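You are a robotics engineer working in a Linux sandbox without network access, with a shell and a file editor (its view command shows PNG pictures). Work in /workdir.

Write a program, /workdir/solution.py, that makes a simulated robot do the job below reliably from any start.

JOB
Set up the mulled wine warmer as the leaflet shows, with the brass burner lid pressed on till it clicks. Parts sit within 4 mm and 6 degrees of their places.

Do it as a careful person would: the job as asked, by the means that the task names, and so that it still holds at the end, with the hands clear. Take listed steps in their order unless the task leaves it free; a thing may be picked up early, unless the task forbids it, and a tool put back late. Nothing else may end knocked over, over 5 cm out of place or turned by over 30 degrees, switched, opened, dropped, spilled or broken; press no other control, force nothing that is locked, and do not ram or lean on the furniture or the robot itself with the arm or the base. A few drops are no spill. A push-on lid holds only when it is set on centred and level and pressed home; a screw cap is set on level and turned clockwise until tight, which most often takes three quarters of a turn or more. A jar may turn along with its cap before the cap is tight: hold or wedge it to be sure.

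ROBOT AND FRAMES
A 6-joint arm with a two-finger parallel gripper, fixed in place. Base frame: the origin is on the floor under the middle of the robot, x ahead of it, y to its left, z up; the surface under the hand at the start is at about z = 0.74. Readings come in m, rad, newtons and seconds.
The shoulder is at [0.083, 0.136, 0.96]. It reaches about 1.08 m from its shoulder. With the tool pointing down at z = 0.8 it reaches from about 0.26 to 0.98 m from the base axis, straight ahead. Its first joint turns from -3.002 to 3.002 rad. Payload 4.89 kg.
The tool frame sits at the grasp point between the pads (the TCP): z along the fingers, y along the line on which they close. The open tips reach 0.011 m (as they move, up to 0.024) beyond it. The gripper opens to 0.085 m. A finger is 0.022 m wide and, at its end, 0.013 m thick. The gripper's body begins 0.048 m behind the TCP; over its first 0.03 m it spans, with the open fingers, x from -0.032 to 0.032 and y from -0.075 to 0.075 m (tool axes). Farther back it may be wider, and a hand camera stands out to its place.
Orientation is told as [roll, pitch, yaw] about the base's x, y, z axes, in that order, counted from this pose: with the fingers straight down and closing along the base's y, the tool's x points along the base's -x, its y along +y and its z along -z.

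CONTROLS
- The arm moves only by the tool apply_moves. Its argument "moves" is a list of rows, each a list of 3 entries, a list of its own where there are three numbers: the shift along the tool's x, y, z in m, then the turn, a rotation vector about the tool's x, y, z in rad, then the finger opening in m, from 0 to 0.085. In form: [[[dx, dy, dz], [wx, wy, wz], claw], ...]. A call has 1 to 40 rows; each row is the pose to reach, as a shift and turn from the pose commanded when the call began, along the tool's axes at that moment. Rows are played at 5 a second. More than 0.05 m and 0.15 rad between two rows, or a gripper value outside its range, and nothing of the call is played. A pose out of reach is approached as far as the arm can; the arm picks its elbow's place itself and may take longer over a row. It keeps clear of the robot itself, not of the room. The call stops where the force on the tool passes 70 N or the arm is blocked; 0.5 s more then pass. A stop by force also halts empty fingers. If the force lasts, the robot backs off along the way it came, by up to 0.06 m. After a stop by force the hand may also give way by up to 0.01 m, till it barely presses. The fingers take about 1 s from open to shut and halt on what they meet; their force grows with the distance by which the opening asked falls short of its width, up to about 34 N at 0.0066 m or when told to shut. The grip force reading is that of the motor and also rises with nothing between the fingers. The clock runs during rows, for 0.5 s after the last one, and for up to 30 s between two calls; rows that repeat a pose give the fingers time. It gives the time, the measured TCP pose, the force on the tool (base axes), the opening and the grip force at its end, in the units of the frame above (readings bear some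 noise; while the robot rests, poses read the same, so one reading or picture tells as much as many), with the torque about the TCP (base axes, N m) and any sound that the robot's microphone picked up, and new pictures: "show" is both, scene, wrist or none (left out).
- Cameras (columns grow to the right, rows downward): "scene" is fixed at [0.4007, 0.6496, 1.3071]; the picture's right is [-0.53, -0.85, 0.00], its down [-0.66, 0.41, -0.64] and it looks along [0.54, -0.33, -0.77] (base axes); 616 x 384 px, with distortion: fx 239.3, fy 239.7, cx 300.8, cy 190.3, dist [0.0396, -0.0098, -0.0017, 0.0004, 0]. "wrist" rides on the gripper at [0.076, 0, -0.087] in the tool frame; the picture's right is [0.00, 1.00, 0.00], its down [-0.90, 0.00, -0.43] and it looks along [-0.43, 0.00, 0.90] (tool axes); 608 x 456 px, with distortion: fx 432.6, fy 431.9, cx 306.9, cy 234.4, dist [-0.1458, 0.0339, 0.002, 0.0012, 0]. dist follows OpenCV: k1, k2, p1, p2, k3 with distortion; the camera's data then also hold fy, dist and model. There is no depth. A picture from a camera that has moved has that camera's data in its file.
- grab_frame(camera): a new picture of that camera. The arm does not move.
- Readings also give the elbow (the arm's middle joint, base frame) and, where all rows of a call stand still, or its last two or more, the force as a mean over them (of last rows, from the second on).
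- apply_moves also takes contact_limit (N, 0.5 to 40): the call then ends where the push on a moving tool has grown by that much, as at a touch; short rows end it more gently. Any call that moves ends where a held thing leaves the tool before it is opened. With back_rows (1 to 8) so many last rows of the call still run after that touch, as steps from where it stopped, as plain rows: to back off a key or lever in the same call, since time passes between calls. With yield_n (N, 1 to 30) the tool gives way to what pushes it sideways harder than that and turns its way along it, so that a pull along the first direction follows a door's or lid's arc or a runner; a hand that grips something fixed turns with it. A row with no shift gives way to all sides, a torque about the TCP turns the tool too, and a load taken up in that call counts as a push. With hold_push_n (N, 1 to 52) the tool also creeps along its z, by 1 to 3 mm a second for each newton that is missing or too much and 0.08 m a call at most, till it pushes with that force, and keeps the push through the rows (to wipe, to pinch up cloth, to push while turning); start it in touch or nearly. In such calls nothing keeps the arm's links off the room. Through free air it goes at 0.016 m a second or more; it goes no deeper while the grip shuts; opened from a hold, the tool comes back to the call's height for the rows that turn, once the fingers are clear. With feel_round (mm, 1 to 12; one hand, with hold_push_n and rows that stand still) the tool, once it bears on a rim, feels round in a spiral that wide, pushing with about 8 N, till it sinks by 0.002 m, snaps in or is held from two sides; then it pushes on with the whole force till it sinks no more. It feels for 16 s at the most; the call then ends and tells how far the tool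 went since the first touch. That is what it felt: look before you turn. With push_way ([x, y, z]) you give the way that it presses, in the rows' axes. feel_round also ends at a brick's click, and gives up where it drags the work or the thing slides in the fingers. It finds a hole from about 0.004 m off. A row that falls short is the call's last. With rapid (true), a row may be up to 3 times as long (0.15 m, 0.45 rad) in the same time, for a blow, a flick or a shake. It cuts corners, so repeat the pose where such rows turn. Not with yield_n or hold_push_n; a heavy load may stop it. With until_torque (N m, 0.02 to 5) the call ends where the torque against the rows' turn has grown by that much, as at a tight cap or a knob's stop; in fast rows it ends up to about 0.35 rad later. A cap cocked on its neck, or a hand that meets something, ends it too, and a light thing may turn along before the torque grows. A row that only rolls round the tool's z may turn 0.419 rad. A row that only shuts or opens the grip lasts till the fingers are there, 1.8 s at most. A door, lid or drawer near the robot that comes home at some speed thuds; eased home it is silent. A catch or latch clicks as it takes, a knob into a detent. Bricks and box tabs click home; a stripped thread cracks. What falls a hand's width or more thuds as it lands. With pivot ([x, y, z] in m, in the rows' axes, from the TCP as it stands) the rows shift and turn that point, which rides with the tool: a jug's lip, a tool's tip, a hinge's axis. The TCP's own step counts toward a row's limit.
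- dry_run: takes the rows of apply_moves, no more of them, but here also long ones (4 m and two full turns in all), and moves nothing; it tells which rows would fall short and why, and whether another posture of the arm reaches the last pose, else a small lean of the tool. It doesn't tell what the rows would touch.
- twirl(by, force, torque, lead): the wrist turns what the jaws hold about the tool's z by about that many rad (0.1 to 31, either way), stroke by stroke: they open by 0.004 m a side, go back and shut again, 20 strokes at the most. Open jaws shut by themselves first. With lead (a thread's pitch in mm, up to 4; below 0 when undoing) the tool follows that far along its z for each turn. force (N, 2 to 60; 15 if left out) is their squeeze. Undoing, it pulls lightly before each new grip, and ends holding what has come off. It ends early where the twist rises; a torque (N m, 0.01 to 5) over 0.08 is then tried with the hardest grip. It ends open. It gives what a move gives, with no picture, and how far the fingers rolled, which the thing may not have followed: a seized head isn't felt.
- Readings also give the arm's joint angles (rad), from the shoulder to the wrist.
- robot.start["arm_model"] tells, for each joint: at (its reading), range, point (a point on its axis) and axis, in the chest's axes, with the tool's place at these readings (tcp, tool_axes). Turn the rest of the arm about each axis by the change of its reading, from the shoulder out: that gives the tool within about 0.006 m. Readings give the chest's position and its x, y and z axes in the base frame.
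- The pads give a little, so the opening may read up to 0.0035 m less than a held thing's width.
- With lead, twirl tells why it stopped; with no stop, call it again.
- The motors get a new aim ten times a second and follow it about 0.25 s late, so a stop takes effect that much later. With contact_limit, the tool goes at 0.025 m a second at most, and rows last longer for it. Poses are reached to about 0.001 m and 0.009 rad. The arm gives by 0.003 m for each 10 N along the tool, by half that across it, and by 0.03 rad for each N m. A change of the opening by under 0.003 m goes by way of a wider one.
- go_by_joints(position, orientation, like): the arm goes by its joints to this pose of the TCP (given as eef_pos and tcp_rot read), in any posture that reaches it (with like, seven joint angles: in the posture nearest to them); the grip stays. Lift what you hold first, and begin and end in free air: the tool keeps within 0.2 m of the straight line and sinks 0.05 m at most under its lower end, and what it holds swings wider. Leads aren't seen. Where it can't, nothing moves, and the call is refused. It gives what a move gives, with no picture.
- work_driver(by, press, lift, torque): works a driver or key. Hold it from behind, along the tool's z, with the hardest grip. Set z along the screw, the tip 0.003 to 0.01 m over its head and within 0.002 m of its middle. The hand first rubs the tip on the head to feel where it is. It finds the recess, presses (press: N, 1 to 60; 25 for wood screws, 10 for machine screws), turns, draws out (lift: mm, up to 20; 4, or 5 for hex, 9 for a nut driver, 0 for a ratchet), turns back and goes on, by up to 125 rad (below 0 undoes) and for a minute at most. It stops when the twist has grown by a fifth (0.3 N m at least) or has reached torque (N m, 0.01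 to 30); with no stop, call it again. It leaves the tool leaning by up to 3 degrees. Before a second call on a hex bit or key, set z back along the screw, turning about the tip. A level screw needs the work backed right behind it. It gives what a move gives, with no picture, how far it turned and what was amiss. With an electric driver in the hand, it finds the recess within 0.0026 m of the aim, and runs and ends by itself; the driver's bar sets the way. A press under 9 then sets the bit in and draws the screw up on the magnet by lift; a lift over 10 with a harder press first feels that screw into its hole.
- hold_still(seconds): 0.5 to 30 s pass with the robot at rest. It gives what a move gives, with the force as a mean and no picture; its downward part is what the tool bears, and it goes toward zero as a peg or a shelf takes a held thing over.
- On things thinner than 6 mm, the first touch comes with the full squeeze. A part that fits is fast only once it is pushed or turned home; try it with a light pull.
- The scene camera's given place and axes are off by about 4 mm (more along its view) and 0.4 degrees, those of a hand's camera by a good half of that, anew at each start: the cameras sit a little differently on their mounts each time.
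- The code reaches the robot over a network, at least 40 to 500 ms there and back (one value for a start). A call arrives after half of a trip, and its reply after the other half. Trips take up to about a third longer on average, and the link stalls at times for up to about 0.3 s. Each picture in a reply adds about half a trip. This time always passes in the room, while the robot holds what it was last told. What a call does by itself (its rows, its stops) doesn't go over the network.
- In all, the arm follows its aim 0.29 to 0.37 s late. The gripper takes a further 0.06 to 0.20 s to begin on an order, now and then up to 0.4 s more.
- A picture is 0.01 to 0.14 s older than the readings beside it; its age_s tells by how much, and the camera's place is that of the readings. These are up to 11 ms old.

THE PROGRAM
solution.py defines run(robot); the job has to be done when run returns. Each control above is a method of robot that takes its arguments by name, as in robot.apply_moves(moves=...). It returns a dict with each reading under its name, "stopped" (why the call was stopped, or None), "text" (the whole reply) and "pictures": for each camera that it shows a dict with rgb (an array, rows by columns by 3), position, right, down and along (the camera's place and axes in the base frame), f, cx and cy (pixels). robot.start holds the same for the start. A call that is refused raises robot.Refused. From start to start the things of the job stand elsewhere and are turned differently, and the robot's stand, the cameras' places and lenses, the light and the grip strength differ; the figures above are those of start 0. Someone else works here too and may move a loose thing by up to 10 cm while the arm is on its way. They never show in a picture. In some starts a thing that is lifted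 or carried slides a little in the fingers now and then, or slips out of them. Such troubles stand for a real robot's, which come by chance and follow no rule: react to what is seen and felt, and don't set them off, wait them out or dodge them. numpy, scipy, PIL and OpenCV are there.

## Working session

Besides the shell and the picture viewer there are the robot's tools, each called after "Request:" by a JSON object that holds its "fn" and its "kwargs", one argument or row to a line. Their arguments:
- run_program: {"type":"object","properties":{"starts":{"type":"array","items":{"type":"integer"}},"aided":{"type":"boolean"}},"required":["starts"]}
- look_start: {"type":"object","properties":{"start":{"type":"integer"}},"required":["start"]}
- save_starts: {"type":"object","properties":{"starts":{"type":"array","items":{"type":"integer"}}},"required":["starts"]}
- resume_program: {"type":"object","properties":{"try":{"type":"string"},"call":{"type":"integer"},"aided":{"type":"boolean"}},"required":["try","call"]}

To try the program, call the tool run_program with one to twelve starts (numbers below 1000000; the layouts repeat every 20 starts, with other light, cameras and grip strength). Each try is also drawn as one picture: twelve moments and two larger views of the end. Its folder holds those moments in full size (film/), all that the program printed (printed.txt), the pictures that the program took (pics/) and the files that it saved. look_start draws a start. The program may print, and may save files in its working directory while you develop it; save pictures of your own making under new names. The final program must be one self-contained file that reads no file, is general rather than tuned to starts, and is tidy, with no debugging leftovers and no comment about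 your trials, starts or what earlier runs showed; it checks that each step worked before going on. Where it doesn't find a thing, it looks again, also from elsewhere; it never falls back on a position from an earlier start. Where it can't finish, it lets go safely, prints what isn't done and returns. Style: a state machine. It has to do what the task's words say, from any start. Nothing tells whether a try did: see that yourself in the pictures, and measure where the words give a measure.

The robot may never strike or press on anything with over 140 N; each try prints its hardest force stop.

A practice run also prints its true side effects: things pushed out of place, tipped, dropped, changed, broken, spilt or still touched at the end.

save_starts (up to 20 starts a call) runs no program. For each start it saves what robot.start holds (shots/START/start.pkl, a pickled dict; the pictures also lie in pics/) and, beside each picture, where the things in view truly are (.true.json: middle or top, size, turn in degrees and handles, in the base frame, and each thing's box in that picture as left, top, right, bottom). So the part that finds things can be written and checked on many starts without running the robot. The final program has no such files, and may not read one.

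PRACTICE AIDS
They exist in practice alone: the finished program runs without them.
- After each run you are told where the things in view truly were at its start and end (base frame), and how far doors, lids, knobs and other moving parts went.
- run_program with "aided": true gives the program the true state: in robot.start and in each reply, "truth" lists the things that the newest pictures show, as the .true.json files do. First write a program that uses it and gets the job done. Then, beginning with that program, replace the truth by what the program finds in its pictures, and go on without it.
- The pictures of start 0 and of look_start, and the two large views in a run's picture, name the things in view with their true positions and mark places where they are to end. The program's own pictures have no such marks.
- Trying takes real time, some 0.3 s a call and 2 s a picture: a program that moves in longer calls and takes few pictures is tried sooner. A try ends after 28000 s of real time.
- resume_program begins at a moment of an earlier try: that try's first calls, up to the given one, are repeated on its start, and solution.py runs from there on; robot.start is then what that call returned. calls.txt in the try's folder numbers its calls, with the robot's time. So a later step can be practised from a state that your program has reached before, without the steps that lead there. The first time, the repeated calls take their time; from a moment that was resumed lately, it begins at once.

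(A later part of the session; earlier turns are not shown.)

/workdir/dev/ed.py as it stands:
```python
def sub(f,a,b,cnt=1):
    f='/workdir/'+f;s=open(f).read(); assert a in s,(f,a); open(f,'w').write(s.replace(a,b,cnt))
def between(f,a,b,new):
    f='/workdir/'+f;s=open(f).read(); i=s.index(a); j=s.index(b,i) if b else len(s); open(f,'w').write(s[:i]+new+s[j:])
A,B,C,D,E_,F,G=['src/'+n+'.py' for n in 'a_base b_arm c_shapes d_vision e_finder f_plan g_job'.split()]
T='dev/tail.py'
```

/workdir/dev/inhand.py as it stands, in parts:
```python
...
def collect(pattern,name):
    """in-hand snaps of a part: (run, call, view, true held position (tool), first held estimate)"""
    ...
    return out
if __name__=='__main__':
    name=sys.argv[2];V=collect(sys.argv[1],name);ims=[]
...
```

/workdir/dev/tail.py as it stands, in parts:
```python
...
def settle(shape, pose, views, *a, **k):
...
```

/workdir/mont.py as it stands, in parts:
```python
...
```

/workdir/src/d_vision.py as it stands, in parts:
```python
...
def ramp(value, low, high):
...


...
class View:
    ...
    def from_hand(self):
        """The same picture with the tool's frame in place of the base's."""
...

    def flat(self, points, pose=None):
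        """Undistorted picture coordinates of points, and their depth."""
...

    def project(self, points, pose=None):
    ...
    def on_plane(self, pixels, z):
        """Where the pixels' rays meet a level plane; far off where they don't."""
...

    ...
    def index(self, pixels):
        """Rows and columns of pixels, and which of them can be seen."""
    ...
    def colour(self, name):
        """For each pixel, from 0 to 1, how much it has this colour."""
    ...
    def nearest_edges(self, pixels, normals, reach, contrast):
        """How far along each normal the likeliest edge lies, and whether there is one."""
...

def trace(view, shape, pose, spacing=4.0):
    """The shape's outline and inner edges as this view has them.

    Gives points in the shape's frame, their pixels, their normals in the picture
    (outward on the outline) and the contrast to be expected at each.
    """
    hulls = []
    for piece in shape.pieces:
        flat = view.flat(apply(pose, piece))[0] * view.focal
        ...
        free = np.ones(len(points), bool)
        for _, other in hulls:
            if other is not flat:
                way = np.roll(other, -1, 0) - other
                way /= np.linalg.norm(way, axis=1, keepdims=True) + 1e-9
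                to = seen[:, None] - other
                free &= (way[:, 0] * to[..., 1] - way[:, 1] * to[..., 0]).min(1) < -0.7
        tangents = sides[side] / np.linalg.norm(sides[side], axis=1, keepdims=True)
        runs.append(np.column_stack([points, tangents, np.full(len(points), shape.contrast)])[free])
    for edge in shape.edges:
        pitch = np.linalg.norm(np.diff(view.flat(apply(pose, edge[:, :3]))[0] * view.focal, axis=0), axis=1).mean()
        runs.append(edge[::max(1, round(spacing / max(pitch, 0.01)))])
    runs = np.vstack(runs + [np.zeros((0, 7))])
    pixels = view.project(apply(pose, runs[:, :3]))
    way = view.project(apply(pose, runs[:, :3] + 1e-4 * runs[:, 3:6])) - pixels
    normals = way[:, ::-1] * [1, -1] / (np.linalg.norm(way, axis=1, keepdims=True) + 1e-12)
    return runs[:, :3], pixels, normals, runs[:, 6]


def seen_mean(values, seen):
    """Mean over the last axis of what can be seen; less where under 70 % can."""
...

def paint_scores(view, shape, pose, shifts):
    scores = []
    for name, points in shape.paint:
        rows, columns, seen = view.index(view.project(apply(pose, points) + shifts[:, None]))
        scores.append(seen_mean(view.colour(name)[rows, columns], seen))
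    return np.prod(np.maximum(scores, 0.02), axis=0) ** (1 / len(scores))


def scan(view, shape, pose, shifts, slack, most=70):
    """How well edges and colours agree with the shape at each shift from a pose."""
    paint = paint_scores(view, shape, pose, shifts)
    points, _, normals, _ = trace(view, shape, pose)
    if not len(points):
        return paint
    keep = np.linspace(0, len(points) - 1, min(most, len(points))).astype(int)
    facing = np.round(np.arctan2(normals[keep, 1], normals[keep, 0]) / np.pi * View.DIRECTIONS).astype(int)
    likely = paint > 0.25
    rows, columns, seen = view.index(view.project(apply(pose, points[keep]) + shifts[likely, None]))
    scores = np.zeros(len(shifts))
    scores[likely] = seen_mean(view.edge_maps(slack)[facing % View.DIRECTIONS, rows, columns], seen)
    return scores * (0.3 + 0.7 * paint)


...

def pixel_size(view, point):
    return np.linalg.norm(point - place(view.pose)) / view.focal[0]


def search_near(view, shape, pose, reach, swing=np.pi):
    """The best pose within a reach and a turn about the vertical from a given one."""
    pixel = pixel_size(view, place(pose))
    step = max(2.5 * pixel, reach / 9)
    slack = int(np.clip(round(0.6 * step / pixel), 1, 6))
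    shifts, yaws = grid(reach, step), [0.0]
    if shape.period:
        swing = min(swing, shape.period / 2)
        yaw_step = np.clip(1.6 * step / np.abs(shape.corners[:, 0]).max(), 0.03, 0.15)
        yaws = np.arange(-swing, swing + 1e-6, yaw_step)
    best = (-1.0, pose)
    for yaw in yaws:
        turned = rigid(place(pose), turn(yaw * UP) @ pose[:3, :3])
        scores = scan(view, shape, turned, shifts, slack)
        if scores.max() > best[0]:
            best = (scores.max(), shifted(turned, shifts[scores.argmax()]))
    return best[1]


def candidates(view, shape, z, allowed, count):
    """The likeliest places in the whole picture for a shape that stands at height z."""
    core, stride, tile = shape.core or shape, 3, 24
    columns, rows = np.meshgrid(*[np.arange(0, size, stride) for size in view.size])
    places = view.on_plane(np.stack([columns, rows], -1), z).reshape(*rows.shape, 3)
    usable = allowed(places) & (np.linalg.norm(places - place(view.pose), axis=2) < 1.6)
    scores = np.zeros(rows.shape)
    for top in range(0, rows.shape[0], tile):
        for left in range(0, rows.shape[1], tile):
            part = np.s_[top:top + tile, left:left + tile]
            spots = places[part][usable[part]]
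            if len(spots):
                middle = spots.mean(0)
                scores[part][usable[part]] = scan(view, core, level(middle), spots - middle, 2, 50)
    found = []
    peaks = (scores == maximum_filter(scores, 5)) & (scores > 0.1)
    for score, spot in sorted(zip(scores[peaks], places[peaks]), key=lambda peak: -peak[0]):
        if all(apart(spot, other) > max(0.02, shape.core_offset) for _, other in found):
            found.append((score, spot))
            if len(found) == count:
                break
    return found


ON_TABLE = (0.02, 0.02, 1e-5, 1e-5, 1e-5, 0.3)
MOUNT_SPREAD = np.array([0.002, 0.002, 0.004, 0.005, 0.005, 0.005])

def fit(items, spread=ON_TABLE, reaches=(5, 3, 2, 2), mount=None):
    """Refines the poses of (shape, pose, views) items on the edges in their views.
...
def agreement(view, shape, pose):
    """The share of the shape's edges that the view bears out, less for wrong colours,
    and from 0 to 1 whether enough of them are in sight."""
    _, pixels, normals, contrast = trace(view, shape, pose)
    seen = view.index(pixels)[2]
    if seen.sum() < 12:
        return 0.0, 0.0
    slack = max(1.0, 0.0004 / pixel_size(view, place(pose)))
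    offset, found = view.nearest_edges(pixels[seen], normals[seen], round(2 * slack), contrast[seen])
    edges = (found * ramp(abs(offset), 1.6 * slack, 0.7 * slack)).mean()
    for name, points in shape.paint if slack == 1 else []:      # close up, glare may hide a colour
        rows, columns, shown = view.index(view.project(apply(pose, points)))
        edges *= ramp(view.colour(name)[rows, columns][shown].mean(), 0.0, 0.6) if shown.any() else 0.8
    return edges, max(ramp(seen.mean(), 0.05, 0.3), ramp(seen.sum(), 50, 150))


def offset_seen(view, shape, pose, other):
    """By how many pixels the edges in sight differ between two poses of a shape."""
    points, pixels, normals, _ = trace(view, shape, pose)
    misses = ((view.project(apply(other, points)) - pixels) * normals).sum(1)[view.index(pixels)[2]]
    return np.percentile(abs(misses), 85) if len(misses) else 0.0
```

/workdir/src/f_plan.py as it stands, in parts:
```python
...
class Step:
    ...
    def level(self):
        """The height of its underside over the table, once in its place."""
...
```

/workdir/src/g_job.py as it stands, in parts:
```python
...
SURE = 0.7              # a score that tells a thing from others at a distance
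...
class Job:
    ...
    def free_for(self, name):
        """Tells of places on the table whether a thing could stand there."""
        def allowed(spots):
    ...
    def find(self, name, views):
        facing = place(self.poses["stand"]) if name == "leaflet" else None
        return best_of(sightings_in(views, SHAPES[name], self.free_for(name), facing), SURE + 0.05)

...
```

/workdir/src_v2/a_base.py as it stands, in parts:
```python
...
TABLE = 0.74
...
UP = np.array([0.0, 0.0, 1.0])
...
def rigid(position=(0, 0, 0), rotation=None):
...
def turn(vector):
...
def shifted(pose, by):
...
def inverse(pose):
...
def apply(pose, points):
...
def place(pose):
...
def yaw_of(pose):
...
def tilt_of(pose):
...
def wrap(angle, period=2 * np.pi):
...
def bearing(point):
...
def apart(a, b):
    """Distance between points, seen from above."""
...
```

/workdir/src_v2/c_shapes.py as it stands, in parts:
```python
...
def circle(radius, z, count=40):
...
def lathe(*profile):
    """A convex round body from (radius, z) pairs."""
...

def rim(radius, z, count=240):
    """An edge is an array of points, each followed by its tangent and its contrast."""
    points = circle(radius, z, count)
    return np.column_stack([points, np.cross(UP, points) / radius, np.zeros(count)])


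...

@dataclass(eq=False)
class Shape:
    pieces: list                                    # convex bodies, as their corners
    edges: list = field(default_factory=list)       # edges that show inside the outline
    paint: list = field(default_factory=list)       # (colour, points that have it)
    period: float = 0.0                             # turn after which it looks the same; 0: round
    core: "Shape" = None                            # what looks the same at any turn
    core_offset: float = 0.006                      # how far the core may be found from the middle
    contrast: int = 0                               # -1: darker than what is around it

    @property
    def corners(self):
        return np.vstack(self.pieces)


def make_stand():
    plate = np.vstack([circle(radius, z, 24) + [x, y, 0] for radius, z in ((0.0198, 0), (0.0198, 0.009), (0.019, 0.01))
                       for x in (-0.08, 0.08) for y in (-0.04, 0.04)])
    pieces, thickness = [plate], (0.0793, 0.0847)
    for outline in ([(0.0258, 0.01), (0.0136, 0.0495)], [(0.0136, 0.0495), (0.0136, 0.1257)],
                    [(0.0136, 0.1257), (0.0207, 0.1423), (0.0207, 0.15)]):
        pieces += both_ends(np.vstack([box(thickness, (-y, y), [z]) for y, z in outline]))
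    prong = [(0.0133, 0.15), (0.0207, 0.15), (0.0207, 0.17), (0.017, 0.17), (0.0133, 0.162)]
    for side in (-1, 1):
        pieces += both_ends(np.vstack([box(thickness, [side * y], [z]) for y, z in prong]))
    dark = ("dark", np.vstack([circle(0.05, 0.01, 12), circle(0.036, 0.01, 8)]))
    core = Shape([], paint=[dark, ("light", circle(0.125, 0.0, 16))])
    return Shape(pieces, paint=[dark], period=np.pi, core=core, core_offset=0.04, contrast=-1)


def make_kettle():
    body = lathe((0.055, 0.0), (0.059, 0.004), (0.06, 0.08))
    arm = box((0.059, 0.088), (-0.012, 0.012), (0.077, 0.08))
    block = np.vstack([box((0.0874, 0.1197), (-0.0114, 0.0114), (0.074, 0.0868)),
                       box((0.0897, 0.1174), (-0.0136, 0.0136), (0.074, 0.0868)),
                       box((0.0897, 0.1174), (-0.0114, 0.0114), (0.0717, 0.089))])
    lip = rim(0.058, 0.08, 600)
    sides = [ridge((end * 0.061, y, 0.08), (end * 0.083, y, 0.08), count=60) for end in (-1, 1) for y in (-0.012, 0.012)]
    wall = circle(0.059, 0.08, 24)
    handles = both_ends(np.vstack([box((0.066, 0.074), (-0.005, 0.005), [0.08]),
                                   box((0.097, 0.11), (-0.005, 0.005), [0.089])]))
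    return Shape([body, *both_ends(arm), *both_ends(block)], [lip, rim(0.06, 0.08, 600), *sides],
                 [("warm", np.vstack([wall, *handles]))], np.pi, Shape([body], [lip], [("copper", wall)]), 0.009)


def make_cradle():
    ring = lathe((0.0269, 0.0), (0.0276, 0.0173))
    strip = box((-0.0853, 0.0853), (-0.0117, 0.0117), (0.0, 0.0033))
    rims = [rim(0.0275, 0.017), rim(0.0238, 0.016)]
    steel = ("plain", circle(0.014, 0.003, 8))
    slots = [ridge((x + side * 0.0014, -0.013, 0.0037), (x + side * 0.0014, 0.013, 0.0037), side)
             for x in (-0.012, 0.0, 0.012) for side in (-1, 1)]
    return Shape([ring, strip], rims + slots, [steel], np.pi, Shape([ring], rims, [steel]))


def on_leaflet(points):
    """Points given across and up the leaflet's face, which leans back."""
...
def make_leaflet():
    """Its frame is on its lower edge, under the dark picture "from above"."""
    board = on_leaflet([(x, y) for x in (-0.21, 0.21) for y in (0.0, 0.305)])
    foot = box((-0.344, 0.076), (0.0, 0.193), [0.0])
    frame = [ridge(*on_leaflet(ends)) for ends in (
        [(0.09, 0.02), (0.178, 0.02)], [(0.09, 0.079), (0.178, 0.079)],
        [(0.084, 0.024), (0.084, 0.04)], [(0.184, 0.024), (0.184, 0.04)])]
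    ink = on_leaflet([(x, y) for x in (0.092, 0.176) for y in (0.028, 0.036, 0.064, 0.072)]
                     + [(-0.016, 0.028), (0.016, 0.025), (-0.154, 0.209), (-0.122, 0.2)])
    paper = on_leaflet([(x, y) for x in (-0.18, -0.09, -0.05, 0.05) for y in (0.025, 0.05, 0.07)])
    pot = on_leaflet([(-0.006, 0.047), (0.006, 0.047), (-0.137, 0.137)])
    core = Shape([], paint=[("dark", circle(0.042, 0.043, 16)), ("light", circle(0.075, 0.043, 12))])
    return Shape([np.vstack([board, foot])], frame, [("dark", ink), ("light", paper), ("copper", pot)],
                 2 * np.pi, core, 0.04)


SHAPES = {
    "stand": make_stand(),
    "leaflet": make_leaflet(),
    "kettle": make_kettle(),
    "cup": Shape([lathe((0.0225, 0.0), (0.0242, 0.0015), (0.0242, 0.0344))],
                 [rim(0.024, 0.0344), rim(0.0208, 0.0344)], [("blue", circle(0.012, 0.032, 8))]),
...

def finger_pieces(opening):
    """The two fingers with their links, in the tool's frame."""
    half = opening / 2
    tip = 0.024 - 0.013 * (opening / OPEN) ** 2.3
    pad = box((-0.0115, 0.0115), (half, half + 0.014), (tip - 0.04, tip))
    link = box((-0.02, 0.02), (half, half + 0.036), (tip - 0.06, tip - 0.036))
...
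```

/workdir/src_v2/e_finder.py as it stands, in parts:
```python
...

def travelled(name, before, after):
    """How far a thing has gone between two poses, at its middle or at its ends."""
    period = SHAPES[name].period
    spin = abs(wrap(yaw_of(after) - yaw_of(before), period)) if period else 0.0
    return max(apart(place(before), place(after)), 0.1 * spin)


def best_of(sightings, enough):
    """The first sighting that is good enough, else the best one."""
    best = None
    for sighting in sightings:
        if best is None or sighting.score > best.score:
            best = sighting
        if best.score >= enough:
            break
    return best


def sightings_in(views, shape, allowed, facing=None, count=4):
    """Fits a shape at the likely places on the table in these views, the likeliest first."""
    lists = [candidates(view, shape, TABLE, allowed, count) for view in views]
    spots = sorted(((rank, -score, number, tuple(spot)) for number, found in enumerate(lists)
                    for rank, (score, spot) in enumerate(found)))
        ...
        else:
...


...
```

View /workdir/pics/a.png

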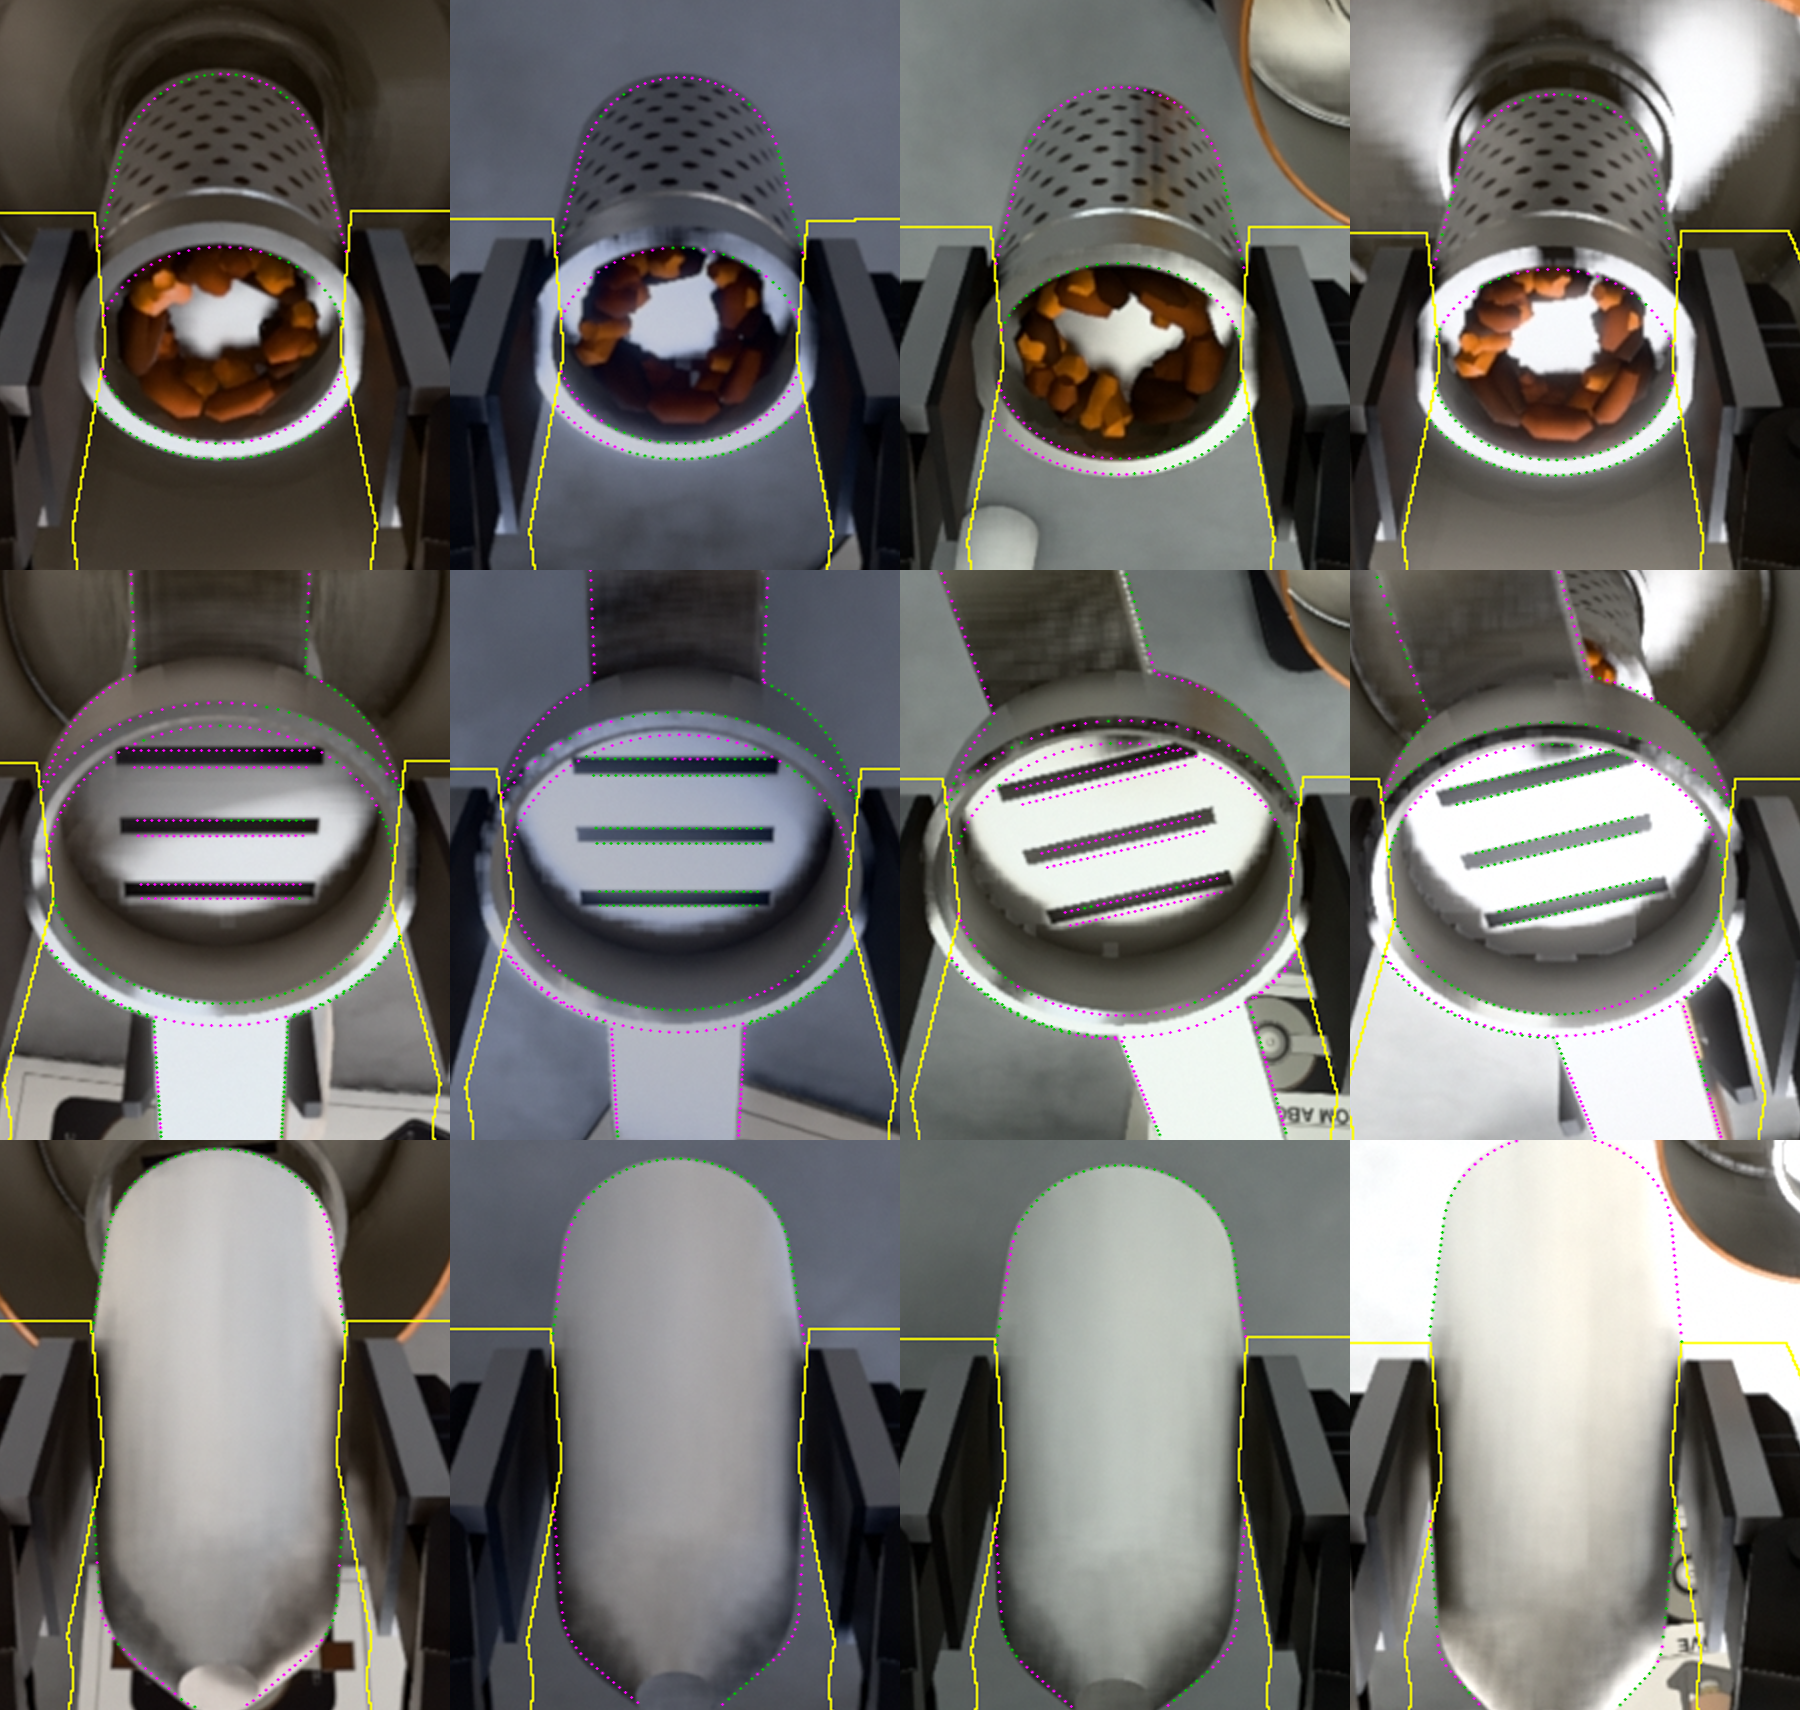

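```bash
cd /workdir && python3 - <<'E'
exec(open('/workdir/dev/ed.py').read())
# ---------------- shapes
between(C,'def rim(radius','@dataclass(eq=False)','''def facing(direction, cone):
    """Says from where a mark can be seen: within this many degrees of a direction."""
    return np.cos(np.radians(cone)) * direction / np.linalg.norm(direction, axis=-1, keepdims=True)


ABOVE, BELOW, ANYWHERE = facing(UP, 75), facing(-UP, 75), 0 * UP


def edge(points, tangents, contrast, seen_from):
    """An edge has a row for each point: place, tangent, from where it is seen, contrast."""
    return np.column_stack([*np.broadcast_arrays(points, tangents, seen_from), np.full(len(points), contrast)])


def rim(radius, z, seen_from=ABOVE, contrast=0):
    points = circle(radius, z, 600)
    return edge(points, np.cross(UP, points) / radius, contrast, seen_from)


def ridge(start, end, contrast=0, seen_from=ABOVE):
    start, end = np.array(start, float), np.array(end, float)
    points = start + np.outer((np.arange(60) + 0.5) / 60, end - start)
    return edge(points, (end - start) / np.linalg.norm(end - start), contrast, seen_from)


OUTSIDE, INSIDE = facing(circle(1.0, 0.0, 600), 70), facing(circle(-1.0, 1.2, 600), 28)


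''')
sub(C,'''    paint: list = field(default_factory=list)       # (colour, points that have it)
''','''    paint: list = field(default_factory=list)       # (colour, points that have it, from where)
''')
sub(C,'''    contrast: int = 0                               # -1: darker than what is around it
''','''    contrast: int = 0                               # -1: darker than what is around it
    tipped: tuple = ()                              # tilts at which it may come to rest after a fall
''')
sub(C,'''        return np.vstack(self.pieces)
''','''        return np.vstack(self.pieces)

    def resting(self, tilt, z=TABLE):
        """Its pose over the origin, tipped by an angle and lying on a level plane."""
        pose = rigid(rotation=turn([0, tilt, 0]))
        corners = apply(pose, self.corners)
        return shifted(pose, [-corners[:, 0].mean(), 0.0, z - corners[:, 2].min()])
''')
sub(C,'''np.vstack([circle(0.05, 0.01, 12), circle(0.036, 0.01, 8)]))''','''np.vstack([circle(0.05, 0.01, 12), circle(0.036, 0.01, 8)]), ANYWHERE)''')
sub(C,'''circle(0.125, 0.0, 16))''','''circle(0.125, 0.0, 16), ANYWHERE)''')
sub(C,'rim(0.058, 0.08, 600)','rim(0.058, 0.08)');sub(C,'rim(0.06, 0.08, 600)','rim(0.06, 0.08)');sub(C,', count=60)',')')
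sub(C,'''[("warm", np.vstack([wall, *handles]))], np.pi, Shape([body], [lip], [("copper", wall)]), 0.009)''','''[("warm", np.vstack([wall, *handles]), ANYWHERE)], np.pi,
                 Shape([body], [lip], [("copper", wall, ANYWHERE)]), 0.009)''')
sub(C,'''    rims = [rim(0.0275, 0.017), rim(0.0238, 0.016)]
    steel = ("plain", circle(0.014, 0.003, 8))''','''    rims = [rim(0.0275, 0.017), rim(0.0238, 0.016)]
    steel = ("plain", circle(0.014, 0.003, 8), ANYWHERE)''')
sub(C,'np.pi, Shape([ring], rims, [steel]))','np.pi, Shape([ring], rims, [steel]), tipped=(np.pi,))')
sub(C,'frame = [ridge(*on_leaflet(ends)) for','frame = [ridge(*on_leaflet(ends), 0, ANYWHERE) for')
sub(C,'''[("dark", circle(0.042, 0.043, 16)), ("light", circle(0.075, 0.043, 12))])''','''[("dark", circle(0.042, 0.043, 16), ANYWHERE), ("light", circle(0.075, 0.043, 12), ANYWHERE)])''')
sub(C,'''    return Shape([np.vstack([board, foot])], frame, [("dark", ink), ("light", paper), ("copper", pot)],
                 2 * np.pi, core, 0.04)
''','''    paint = [("dark", ink, ANYWHERE), ("light", paper, ANYWHERE), ("copper", pot, ANYWHERE)]
    return Shape([np.vstack([board, foot])], frame, paint, 2 * np.pi, core, 0.04)


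def make_cup():
    edges = [rim(0.024, 0.0344), rim(0.0208, 0.0344), rim(0.0242, 0.0276, OUTSIDE), rim(0.0208, 0.026, INSIDE),
             rim(0.0225, 0.0, BELOW)]
    paint = [("blue", circle(0.012, 0.032, 8), ABOVE), ("plain", circle(0.012, 0.0, 8), BELOW)]
    return Shape([lathe((0.0225, 0.0), (0.0242, 0.0015), (0.0242, 0.0344))], edges, paint, tipped=(np.pi / 2, np.pi))


def make_lid():
    return Shape([lathe((0.0274, 0.0), (0.0274, 0.0104)), lathe((0.016, 0.01), (0.016, 0.022))],
                 [rim(0.0107, 0.0224), rim(0.0245, 0.0, BELOW)],
                 [("brass", circle(0.022, 0.01, 12), ANYWHERE)], tipped=(np.pi,))


def make_basket():
    pieces = [lathe((0.0186, 0.0), (0.0194, 0.005), (0.0194, 0.05)), lathe((0.02, 0.05), (0.02, 0.0583))]
    edges = [rim(0.0168, 0.0583), rim(0.02, 0.0583, OUTSIDE), rim(0.02, 0.05, OUTSIDE), rim(0.0186, 0.0, BELOW)]
    paint = [("copper", circle(0.011, 0.055, 10), ABOVE), ("plain", circle(0.0205, 0.058, 12), ANYWHERE),
             ("plain", circle(0.011, 0.0, 10), BELOW)]
    return Shape(pieces, edges, paint, tipped=(np.pi / 2, np.pi))


def make_loaf():
    return Shape([lathe((0.021, 0.0), (0.0228, 0.002), (0.0202, 0.05), (0.013, 0.092), (0.0046, 0.102))], [],
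                 [("smooth", np.outer((0.01, 0.03, 0.05, 0.07, 0.085), UP), ANYWHERE)], tipped=(1.63,))
''')
between(C,'SHAPES = {','def finger_pieces','''SHAPES = {"stand": make_stand(), "leaflet": make_leaflet(), "kettle": make_kettle(), "cup": make_cup(),
          "lid": make_lid(), "basket": make_basket(), "cradle": make_cradle(), "loaf": make_loaf()}


''')
# ---------------- vision
sub(D,'def trace(view','''def in_sight(view, pose, points, seen_from):
    """Which marks on a shape face the camera."""
    to_camera = apply(inverse(pose), place(view.pose)) - points
    return (seen_from * (to_camera / np.linalg.norm(to_camera, axis=-1, keepdims=True) - seen_from)).sum(-1) >= 0


def paint_in_sight(view, shape, pose):
    return [(name, apply(pose, points)) for name, points, seen_from in shape.paint
            if in_sight(view, pose, points.mean(0), seen_from)]


def trace(view''')
sub(D,"runs.append(np.column_stack([points, tangents, np.full(len(points), shape.contrast)])[free])","runs.append(edge(points, tangents, shape.contrast, ANYWHERE)[free])")
between(D,"    for edge in shape.edges:","    pixels = view.project(apply(pose, runs","""    for line in shape.edges:
        pitch = np.linalg.norm(np.diff(view.flat(apply(pose, line[:, :3]))[0] * view.focal, axis=0), axis=1).mean()
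        line = line[::max(1, round(spacing / max(pitch, 0.01)))]
        runs.append(line[in_sight(view, pose, line[:, :3], line[:, 6:9])])
    runs = np.vstack(runs + [np.zeros((0, 10))])
""")
sub(D,"normals, runs[:, 6]","normals, runs[:, 9]")
between(D,"def paint_scores","def scan","""def paint_scores(view, shape, pose, shifts):
    scores, paint = np.ones(len(shifts)), paint_in_sight(view, shape, pose)
    for name, points in paint:
        rows, columns, seen = view.index(view.project(points + shifts[:, None]))
        scores *= np.maximum(seen_mean(view.colour(name)[rows, columns], seen), 0.02) ** (1 / len(paint))
    return scores


""")
between(D,"def candidates(","ON_TABLE =",'''def candidates(view, shape, rests, allowed, count):
    """The likeliest poses in the whole picture for a shape in one of these poses, shifted about."""
    core, stride, tile = shape.core or shape, 3, 24
    columns, rows = np.meshgrid(*[np.arange(0, size, stride) for size in view.size])
    places = view.on_plane(np.stack([columns, rows], -1), rests[0][2, 3]).reshape(*rows.shape, 3)
    usable = allowed(places) & (np.linalg.norm(places - place(view.pose), axis=2) < 1.6)
    shifts, scores = places * [1, 1, 0], np.zeros((*rows.shape, len(rests)))
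    for top in range(0, rows.shape[0], tile):
        for left in range(0, rows.shape[1], tile):
            part = np.s_[top:top + tile, left:left + tile]
            spots = shifts[part][usable[part]]
            if len(spots):
                middle = spots.mean(0)
                scores[part][usable[part]] = np.transpose(
                    [scan(view, core, shifted(rest, middle), spots - middle, 2, 50) for rest in rests])
    found, best = [], scores.max(2)
    peaks = (best == maximum_filter(best, 5)) & (best > 0.1)
    for score, spot, number in sorted(zip(best[peaks], shifts[peaks], scores[peaks].argmax(1)), key=lambda peak: -peak[0]):
        pose = shifted(rests[number], spot)
        if all(apart(place(pose), place(other)) > max(0.02, shape.core_offset) for _, other in found):
            found.append((score, pose))
            if len(found) == count:
                break
    return found


''')
sub(D,"""    for name, points in shape.paint if slack == 1 else []:      # close up, glare may hide a colour
        rows, columns, shown = view.index(view.project(apply(pose, points)))""","""    for name, points in paint_in_sight(view, shape, pose) if slack == 1 else []:    # close up, glare hides colours
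        rows, columns, shown = view.index(view.project(points))""")
between(D,"def offset_seen",None,"")
# ---------------- finder
between(E_,"def travelled","def best_of",'''def travelled(name, before, after):
    """How far a thing has gone between two poses, at its foot or at its ends."""
    shape = SHAPES[name]
    spin = abs(wrap(yaw_of(after) - yaw_of(before), shape.period)) if shape.period else 0.0
    axis = np.outer([0.0, shape.corners[:, 2].max()], UP)
    return max(*np.linalg.norm(apply(after, axis) - apply(before, axis), axis=1), 0.1 * spin)


def is_lying(pose):
    return abs(pose[2, 2]) < 0.8


def on_table(shape, pose):
    return any(np.abs(shape.resting(tilt)[2, 2:] - pose[2, 2:]).max() < 2e-4 for tilt in (0.0, *shape.tipped))


def freedom(shape, pose):
    """How a thing that was seen in this pose may be off it."""
    return ON_TABLE if on_table(shape, pose) else PERCHED


''')
between(E_,"def sightings_in",None,'''def sightings_in(views, shape, allowed, tilt=0.0, z=TABLE, facing=None):
    """Fits a shape that rests on a level plane at the likely places in these views, the likeliest first."""
    rest = shape.resting(tilt, z) if tilt else level(z * UP)
    rests = [level(0 * UP, yaw) @ rest for yaw in np.radians(np.arange(0, 360, 12 if is_lying(rest) else 360))]
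    guesses = [(rank, -score, view, pose) for view in views
               for rank, (score, pose) in enumerate(candidates(view, shape, rests, allowed, 4))]
    for _, _, view, pose in sorted(guesses, key=lambda guess: guess[:2]):
        if is_lying(pose):
            middle = rigid(apply(pose, shape.corners).mean(0))
            poses = [middle @ level(0 * UP, yaw) @ inverse(middle) @ pose for yaw in (0.0, np.pi)]
        elif facing is None:
            poses = [search_near(view, shape, pose, shape.core_offset)]
        else:
            pose = level(place(pose), bearing(place(pose) - facing) - np.pi / 2)
            poses = [search_near(view, shape, pose, shape.core_offset, 1.4)]
        first = best_of((settle(shape, pose, [view], freedom(shape, pose)) for pose in poses), 1.0)
        if first.score > 0.3 and allowed(place(first.pose)):
            yield settle(shape, first.pose, views, freedom(shape, first.pose), (4, 2, 2))


def sightings_near(view, shape, pose):
    """Fits a shape where it was last, then in wider and wider circles round that place."""
    spread = freedom(shape, pose)
    yield settle(shape, pose, [view], spread)
    yield settle(shape, search_near(view, shape, pose, 0.02, 0.3), [view], spread)
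    if on_table(shape, pose):
        tilt = min((0.0, *shape.tipped), key=lambda tilt: abs(tilt - tilt_of(pose)))
        yield from sightings_in([view], shape, lambda spots: apart(spots, place(pose)) < 0.16, tilt)


''')
sub(D,"MOUNT_SPREAD =","PERCHED = (0.02, 0.02, 0.01, 0.2, 0.2, 0.3)\nMOUNT_SPREAD =")
sub(G,"self.free_for(name), facing), SURE","self.free_for(name), facing=facing), SURE")
E
cat dev/t3.py; cat > dev/zscan.py <<'E'
exec(open('/workdir/dev/inhand.py').read().split("if __name__")[0])
def prof(name,r,zs,side):
    V=[v for v in collect('01[789]*',name) if np.abs(v.off).max()<.0012][::2];P=[]
    for v in V:
        p=v.hand@v.held0; p,=fit([(SHAPES[name],p,[v])],(.0005,.0003,.0005,.003,.003,.003),(3,2,2));row=[]
        for z in zs:
            _,px,nm,c=trace(v,Shape([],[rim(r,z,side)]),p);s=v.index(px)[2];px=px[s];nm=nm[s]
            g=np.stack([map_coordinates(v.slope[...,k].mean(2),px[:,::-1].T,order=1) for k in (0,1)],1)
            row.append((g*nm).sum(1).mean())
        row=np.array(row);P.append(row/np.abs(row).max())
    P=np.array(P);print(name,r);print(' z  ',' '.join('%5.1f'%(z*1e3) for z in zs));print('mean',' '.join('%5.2f'%x for x in P.mean(0)));print('abs ',' '.join('%5.2f'%x for x in abs(P).mean(0)))
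prof('cup',.0242,np.arange(.025,.036,.0005),OUTSIDE)
prof('cup',.0208,np.arange(.023,.036,.0005),INSIDE)
prof('basket',.02,np.arange(.047,.061,.0005),OUTSIDE)
E
python3 dev/zscan.py
```

```text
from ds import *
CAL=pickle.load(open('cal.pkl','rb'))
PAN=['pan%d'%k for k in range(5)]
for run in RUNS[int(sys.argv[1]):int(sys.argv[2])]:
    m,_,T=CAL[run];V=[snap(run,n,m) for n in PAN];S=place(T['stand']);line=run[-2:];t0=time.process_time()
    def rep(n,s):
        global t0
        if s is None: return f' {n[:3]}:NONE'
        e=apart(place(s.pose),place(T[n]))*1e3;a=np.degrees(wrap(yaw_of(s.pose)-yaw_of(T[n]),SHAPES[n].period)) if SHAPES[n].period else 0
        t=time.process_time()-t0;t0+=t
        return f" {n[:3]}:{s.score:.2f},{e:.0f}{'!!' if e>12 or abs(a)>5 else ''},{t:.0f}s"
    sc=snap(run,'scene')
    line+=rep('stand',best_of(sightings_in([sc],SHAPES['stand'],lambda p:apart(p,[0,0,0])<1.1),.7))
    known=[]
    for n in ['stand','kettle','cup','lid','basket','loaf','cradle','leaflet']:
        def ok(p):
            r=apart(p,S)<.75
            for k in known: r&=apart(p,k)>.04
            return r
        s=best_of(sightings_in(V,SHAPES[n],ok,S if n=='leaflet' else None),.75)
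        line+=rep(n,s)
        if s: known.append(place(s.pose))
    print(line,flush=True)
cup 0.0242
 z    25.0  25.5  26.0  26.5  27.0  27.5  28.0  28.5  29.0  29.5  30.0  30.5  31.0  31.5  32.0  32.5  33.0  33.5  34.0  34.5  35.0  35.5
mean  0.00  0.03  0.17  0.47  0.80  0.78  0.29 -0.38 -0.77 -0.67 -0.34 -0.10 -0.02 -0.00  0.00 -0.00 -0.00 -0.01 -0.09 -0.25 -0.31 -0.14
abs   0.01  0.03  0.17  0.48  0.81  0.79  0.30  0.39  0.78  0.68  0.34  0.10  0.02  0.00  0.01  0.01  0.01  0.04  0.21  0.50  0.62  0.41
cup 0.0208
 z    23.0  23.5  24.0  24.5  25.0  25.5  26.0  26.5  27.0  27.5  28.0  28.5  29.0  29.5  30.0  30.5  31.0  31.5  32.0  32.5  33.0  33.5  34.0  34.5  35.0  35.5
mean  0.16  0.21  0.27  0.35  0.40  0.39  0.30  0.23  0.18  0.15  0.10  0.04 -0.02 -0.08 -0.13 -0.15 -0.15 -0.14 -0.16 -0.19 -0.23 -0.36 -0.76 -0.91 -0.43 -0.07
abs   0.16  0.21  0.27  0.35  0.40  0.39  0.30  0.23  0.18  0.15  0.10  0.05  0.06  0.08  0.13  0.15  0.15  0.14  0.16  0.19  0.23  0.36  0.76  0.96  0.49  0.09
basket 0.02
 z    47.0  47.5  48.0  48.5  49.0  49.5  50.0  50.5  51.0  51.5  52.0  52.5  53.0  53.5  54.0  54.5  55.0  55.5  56.0  56.5  57.0  57.5  58.0  58.5  59.0  59.5  60.0  60.5
mean  0.42  0.62  0.68  0.75  0.74  0.39 -0.18 -0.52 -0.46 -0.23 -0.08 -0.02 -0.00  0.01  0.01  0.02  0.01  0.00  0.00  0.03  0.10  0.21  0.28  0.25  0.22  0.19  0.17  0.17
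abs   0.44  0.64  0.68  0.75  0.74  0.42  0.30  0.62  0.51  0.25  0.09  0.03  0.02  0.01  0.02  0.02  0.02  0.01  0.01  0.03  0.13  0.37  0.65  0.71  0.49  0.26  0.18  0.17
```

```bash
cd /workdir && python3 - <<'E'
exec(open('/workdir/dev/ed.py').read())
sub(C,"""rim(0.0242, 0.0276, OUTSIDE), rim(0.0208, 0.026, INSIDE),
             rim(0.0225, 0.0, BELOW)]""","""rim(0.0225, 0.0, BELOW),
             rim(0.0242, 0.0272, OUTSIDE, -1), rim(0.0242, 0.0292, OUTSIDE, 1)]""")
sub(C,"""rim(0.02, 0.0583, OUTSIDE), rim(0.02, 0.05, OUTSIDE), rim(0.0186, 0.0, BELOW)]""","""rim(0.02, 0.0583, OUTSIDE), rim(0.0186, 0.0, BELOW),
             rim(0.02, 0.0488, OUTSIDE, -1), rim(0.02, 0.0507, OUTSIDE, 1)]""")
sub(C,"OUTSIDE, INSIDE = facing(circle(1.0, 0.0, 600), 70), facing(circle(-1.0, 1.2, 600), 28)\n\n\n","")
sub(C,"ABOVE, BELOW, ANYWHERE = facing(UP, 75), facing(-UP, 75), 0 * UP\n","ABOVE, BELOW, ANYWHERE = facing(UP, 75), facing(-UP, 75), 0 * UP\nOUTSIDE = facing(circle(1.0, 0.0, 600), 70)     # for each point of a rim on an outer wall\n")
sub('dev/t3.py',"ok,S if n=='leaflet' else None","ok,facing=S if n=='leaflet' else None")
E
cd dev; (python3 t3.py 0 10 > /tmp/a1 &  python3 t3.py 10 20 > /tmp/a2; wait); cat /tmp/a1 /tmp/a2
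```

```text
20 sta:1.00,2,1s sta:1.00,1,4s ket:0.87,2,3s cup:0.89,1,1s lid:0.99,1,1s bas:0.68,1,3s loa:1.00,1,1s cra:0.84,2,2s lea:0.80,8,5s
21 sta:0.95,6,1s sta:0.99,1,3s ket:0.76,1,2s cup:0.89,0,1s lid:1.00,1,1s bas:0.75,1,4s loa:1.00,1,2s cra:0.94,1,2s lea:0.75,2,13s
22 sta:0.95,3,1s sta:0.99,1,3s ket:0.73,2,7s cup:0.80,1,1s lid:0.99,1,1s bas:0.59,1,4s loa:0.93,1,2s cra:0.56,3,10s lea:0.76,6,8s
23 sta:1.00,9,1s sta:1.00,1,4s ket:0.86,1,3s cup:0.78,1,2s lid:0.99,2,2s bas:0.70,1,5s loa:1.00,2,2s cra:0.88,1,4s lea:0.78,13!!,15s
24 sta:1.00,5,1s sta:0.99,1,5s ket:0.81,0,4s cup:0.92,1,2s lid:0.90,2,2s bas:0.55,1,6s loa:0.89,2,3s cra:0.77,1,4s lea:0.83,1,7s
26 sta:0.95,9,1s sta:1.00,1,5s ket:0.80,1,4s cup:0.88,0,2s lid:1.00,1,2s bas:0.79,1,3s loa:1.00,1,3s cra:0.84,1,4s lea:0.75,4,14s
27 sta:0.97,13!!,1s sta:1.00,0,5s ket:0.80,1,3s cup:0.88,0,2s lid:1.00,1,2s bas:0.69,0,6s loa:0.95,0,3s cra:0.87,1,4s lea:0.82,6,11s
28 sta:0.98,7,1s sta:1.00,0,5s ket:0.80,0,3s cup:0.74,1,3s lid:1.00,1,2s bas:0.75,1,6s loa:1.00,1,3s cra:0.87,1,4s lea:0.74,4,22s
29 sta:0.95,12,1s sta:0.99,1,5s ket:0.75,0,4s cup:0.85,1,2s lid:0.99,1,2s bas:0.59,2,5s loa:1.00,1,3s cra:0.84,1,4s lea:0.71,5,20s
30 sta:0.97,6,1s sta:1.00,1,4s ket:0.83,1,3s cup:0.87,0,2s lid:1.00,1,2s bas:0.81,1,3s loa:0.94,1,2s cra:0.91,1,3s lea:0.91,2,9s
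31 sta:0.95,8,1s sta:0.99,2,4s ket:0.75,1,2s cup:0.78,1,1s lid:1.00,1,1s bas:0.80,1,2s loa:1.00,1,2s cra:0.82,1,2s lea:0.74,5,12s
32 sta:0.84,6,1s sta:1.00,0,3s ket:0.80,1,3s cup:0.87,1,1s lid:1.00,0,1s bas:0.76,1,2s loa:1.00,1,3s cra:0.91,1,3s lea:0.77,6,8s
33 sta:1.00,3,1s sta:1.00,1,3s ket:0.88,1,2s cup:0.86,1,1s lid:1.00,1,1s bas:0.73,2,4s loa:1.00,2,2s cra:0.85,1,3s lea:0.78,8,3s
34 sta:1.00,3,1s sta:1.00,1,4s ket:0.75,2,10s cup:0.79,1,2s lid:0.97,1,1s bas:0.67,0,4s loa:1.00,1,3s cra:0.90,0,4s lea:0.80,1,9s
35 sta:1.00,2,1s sta:0.99,1,5s ket:0.79,1,4s cup:0.71,1,4s lid:0.97,1,2s bas:0.75,0,4s loa:0.99,1,3s cra:0.90,1,4s lea:0.65,6,24s
36 sta:0.97,1,1s sta:1.00,1,5s ket:0.84,1,4s cup:0.90,1,3s lid:1.00,1,3s bas:0.81,1,3s loa:1.00,1,3s cra:0.87,1,5s lea:0.77,3,11s
37 sta:0.92,4,1s sta:0.99,0,7s ket:0.82,1,3s cup:0.86,0,2s lid:1.00,0,2s bas:0.71,1,7s loa:1.00,1,3s cra:0.84,1,4s lea:0.73,4,21s
38 sta:0.90,8,2s sta:1.00,1,5s ket:0.83,1,3s cup:0.85,1,2s lid:0.99,1,2s bas:0.77,1,3s loa:1.00,1,2s cra:0.81,1,4s lea:0.80,4,11s
39 sta:0.99,6,1s sta:1.00,1,5s ket:0.78,1,4s cup:0.84,1,2s lid:0.99,2,2s bas:0.71,1,7s loa:0.94,1,3s cra:0.80,1,4s lea:0.79,6,12s
```

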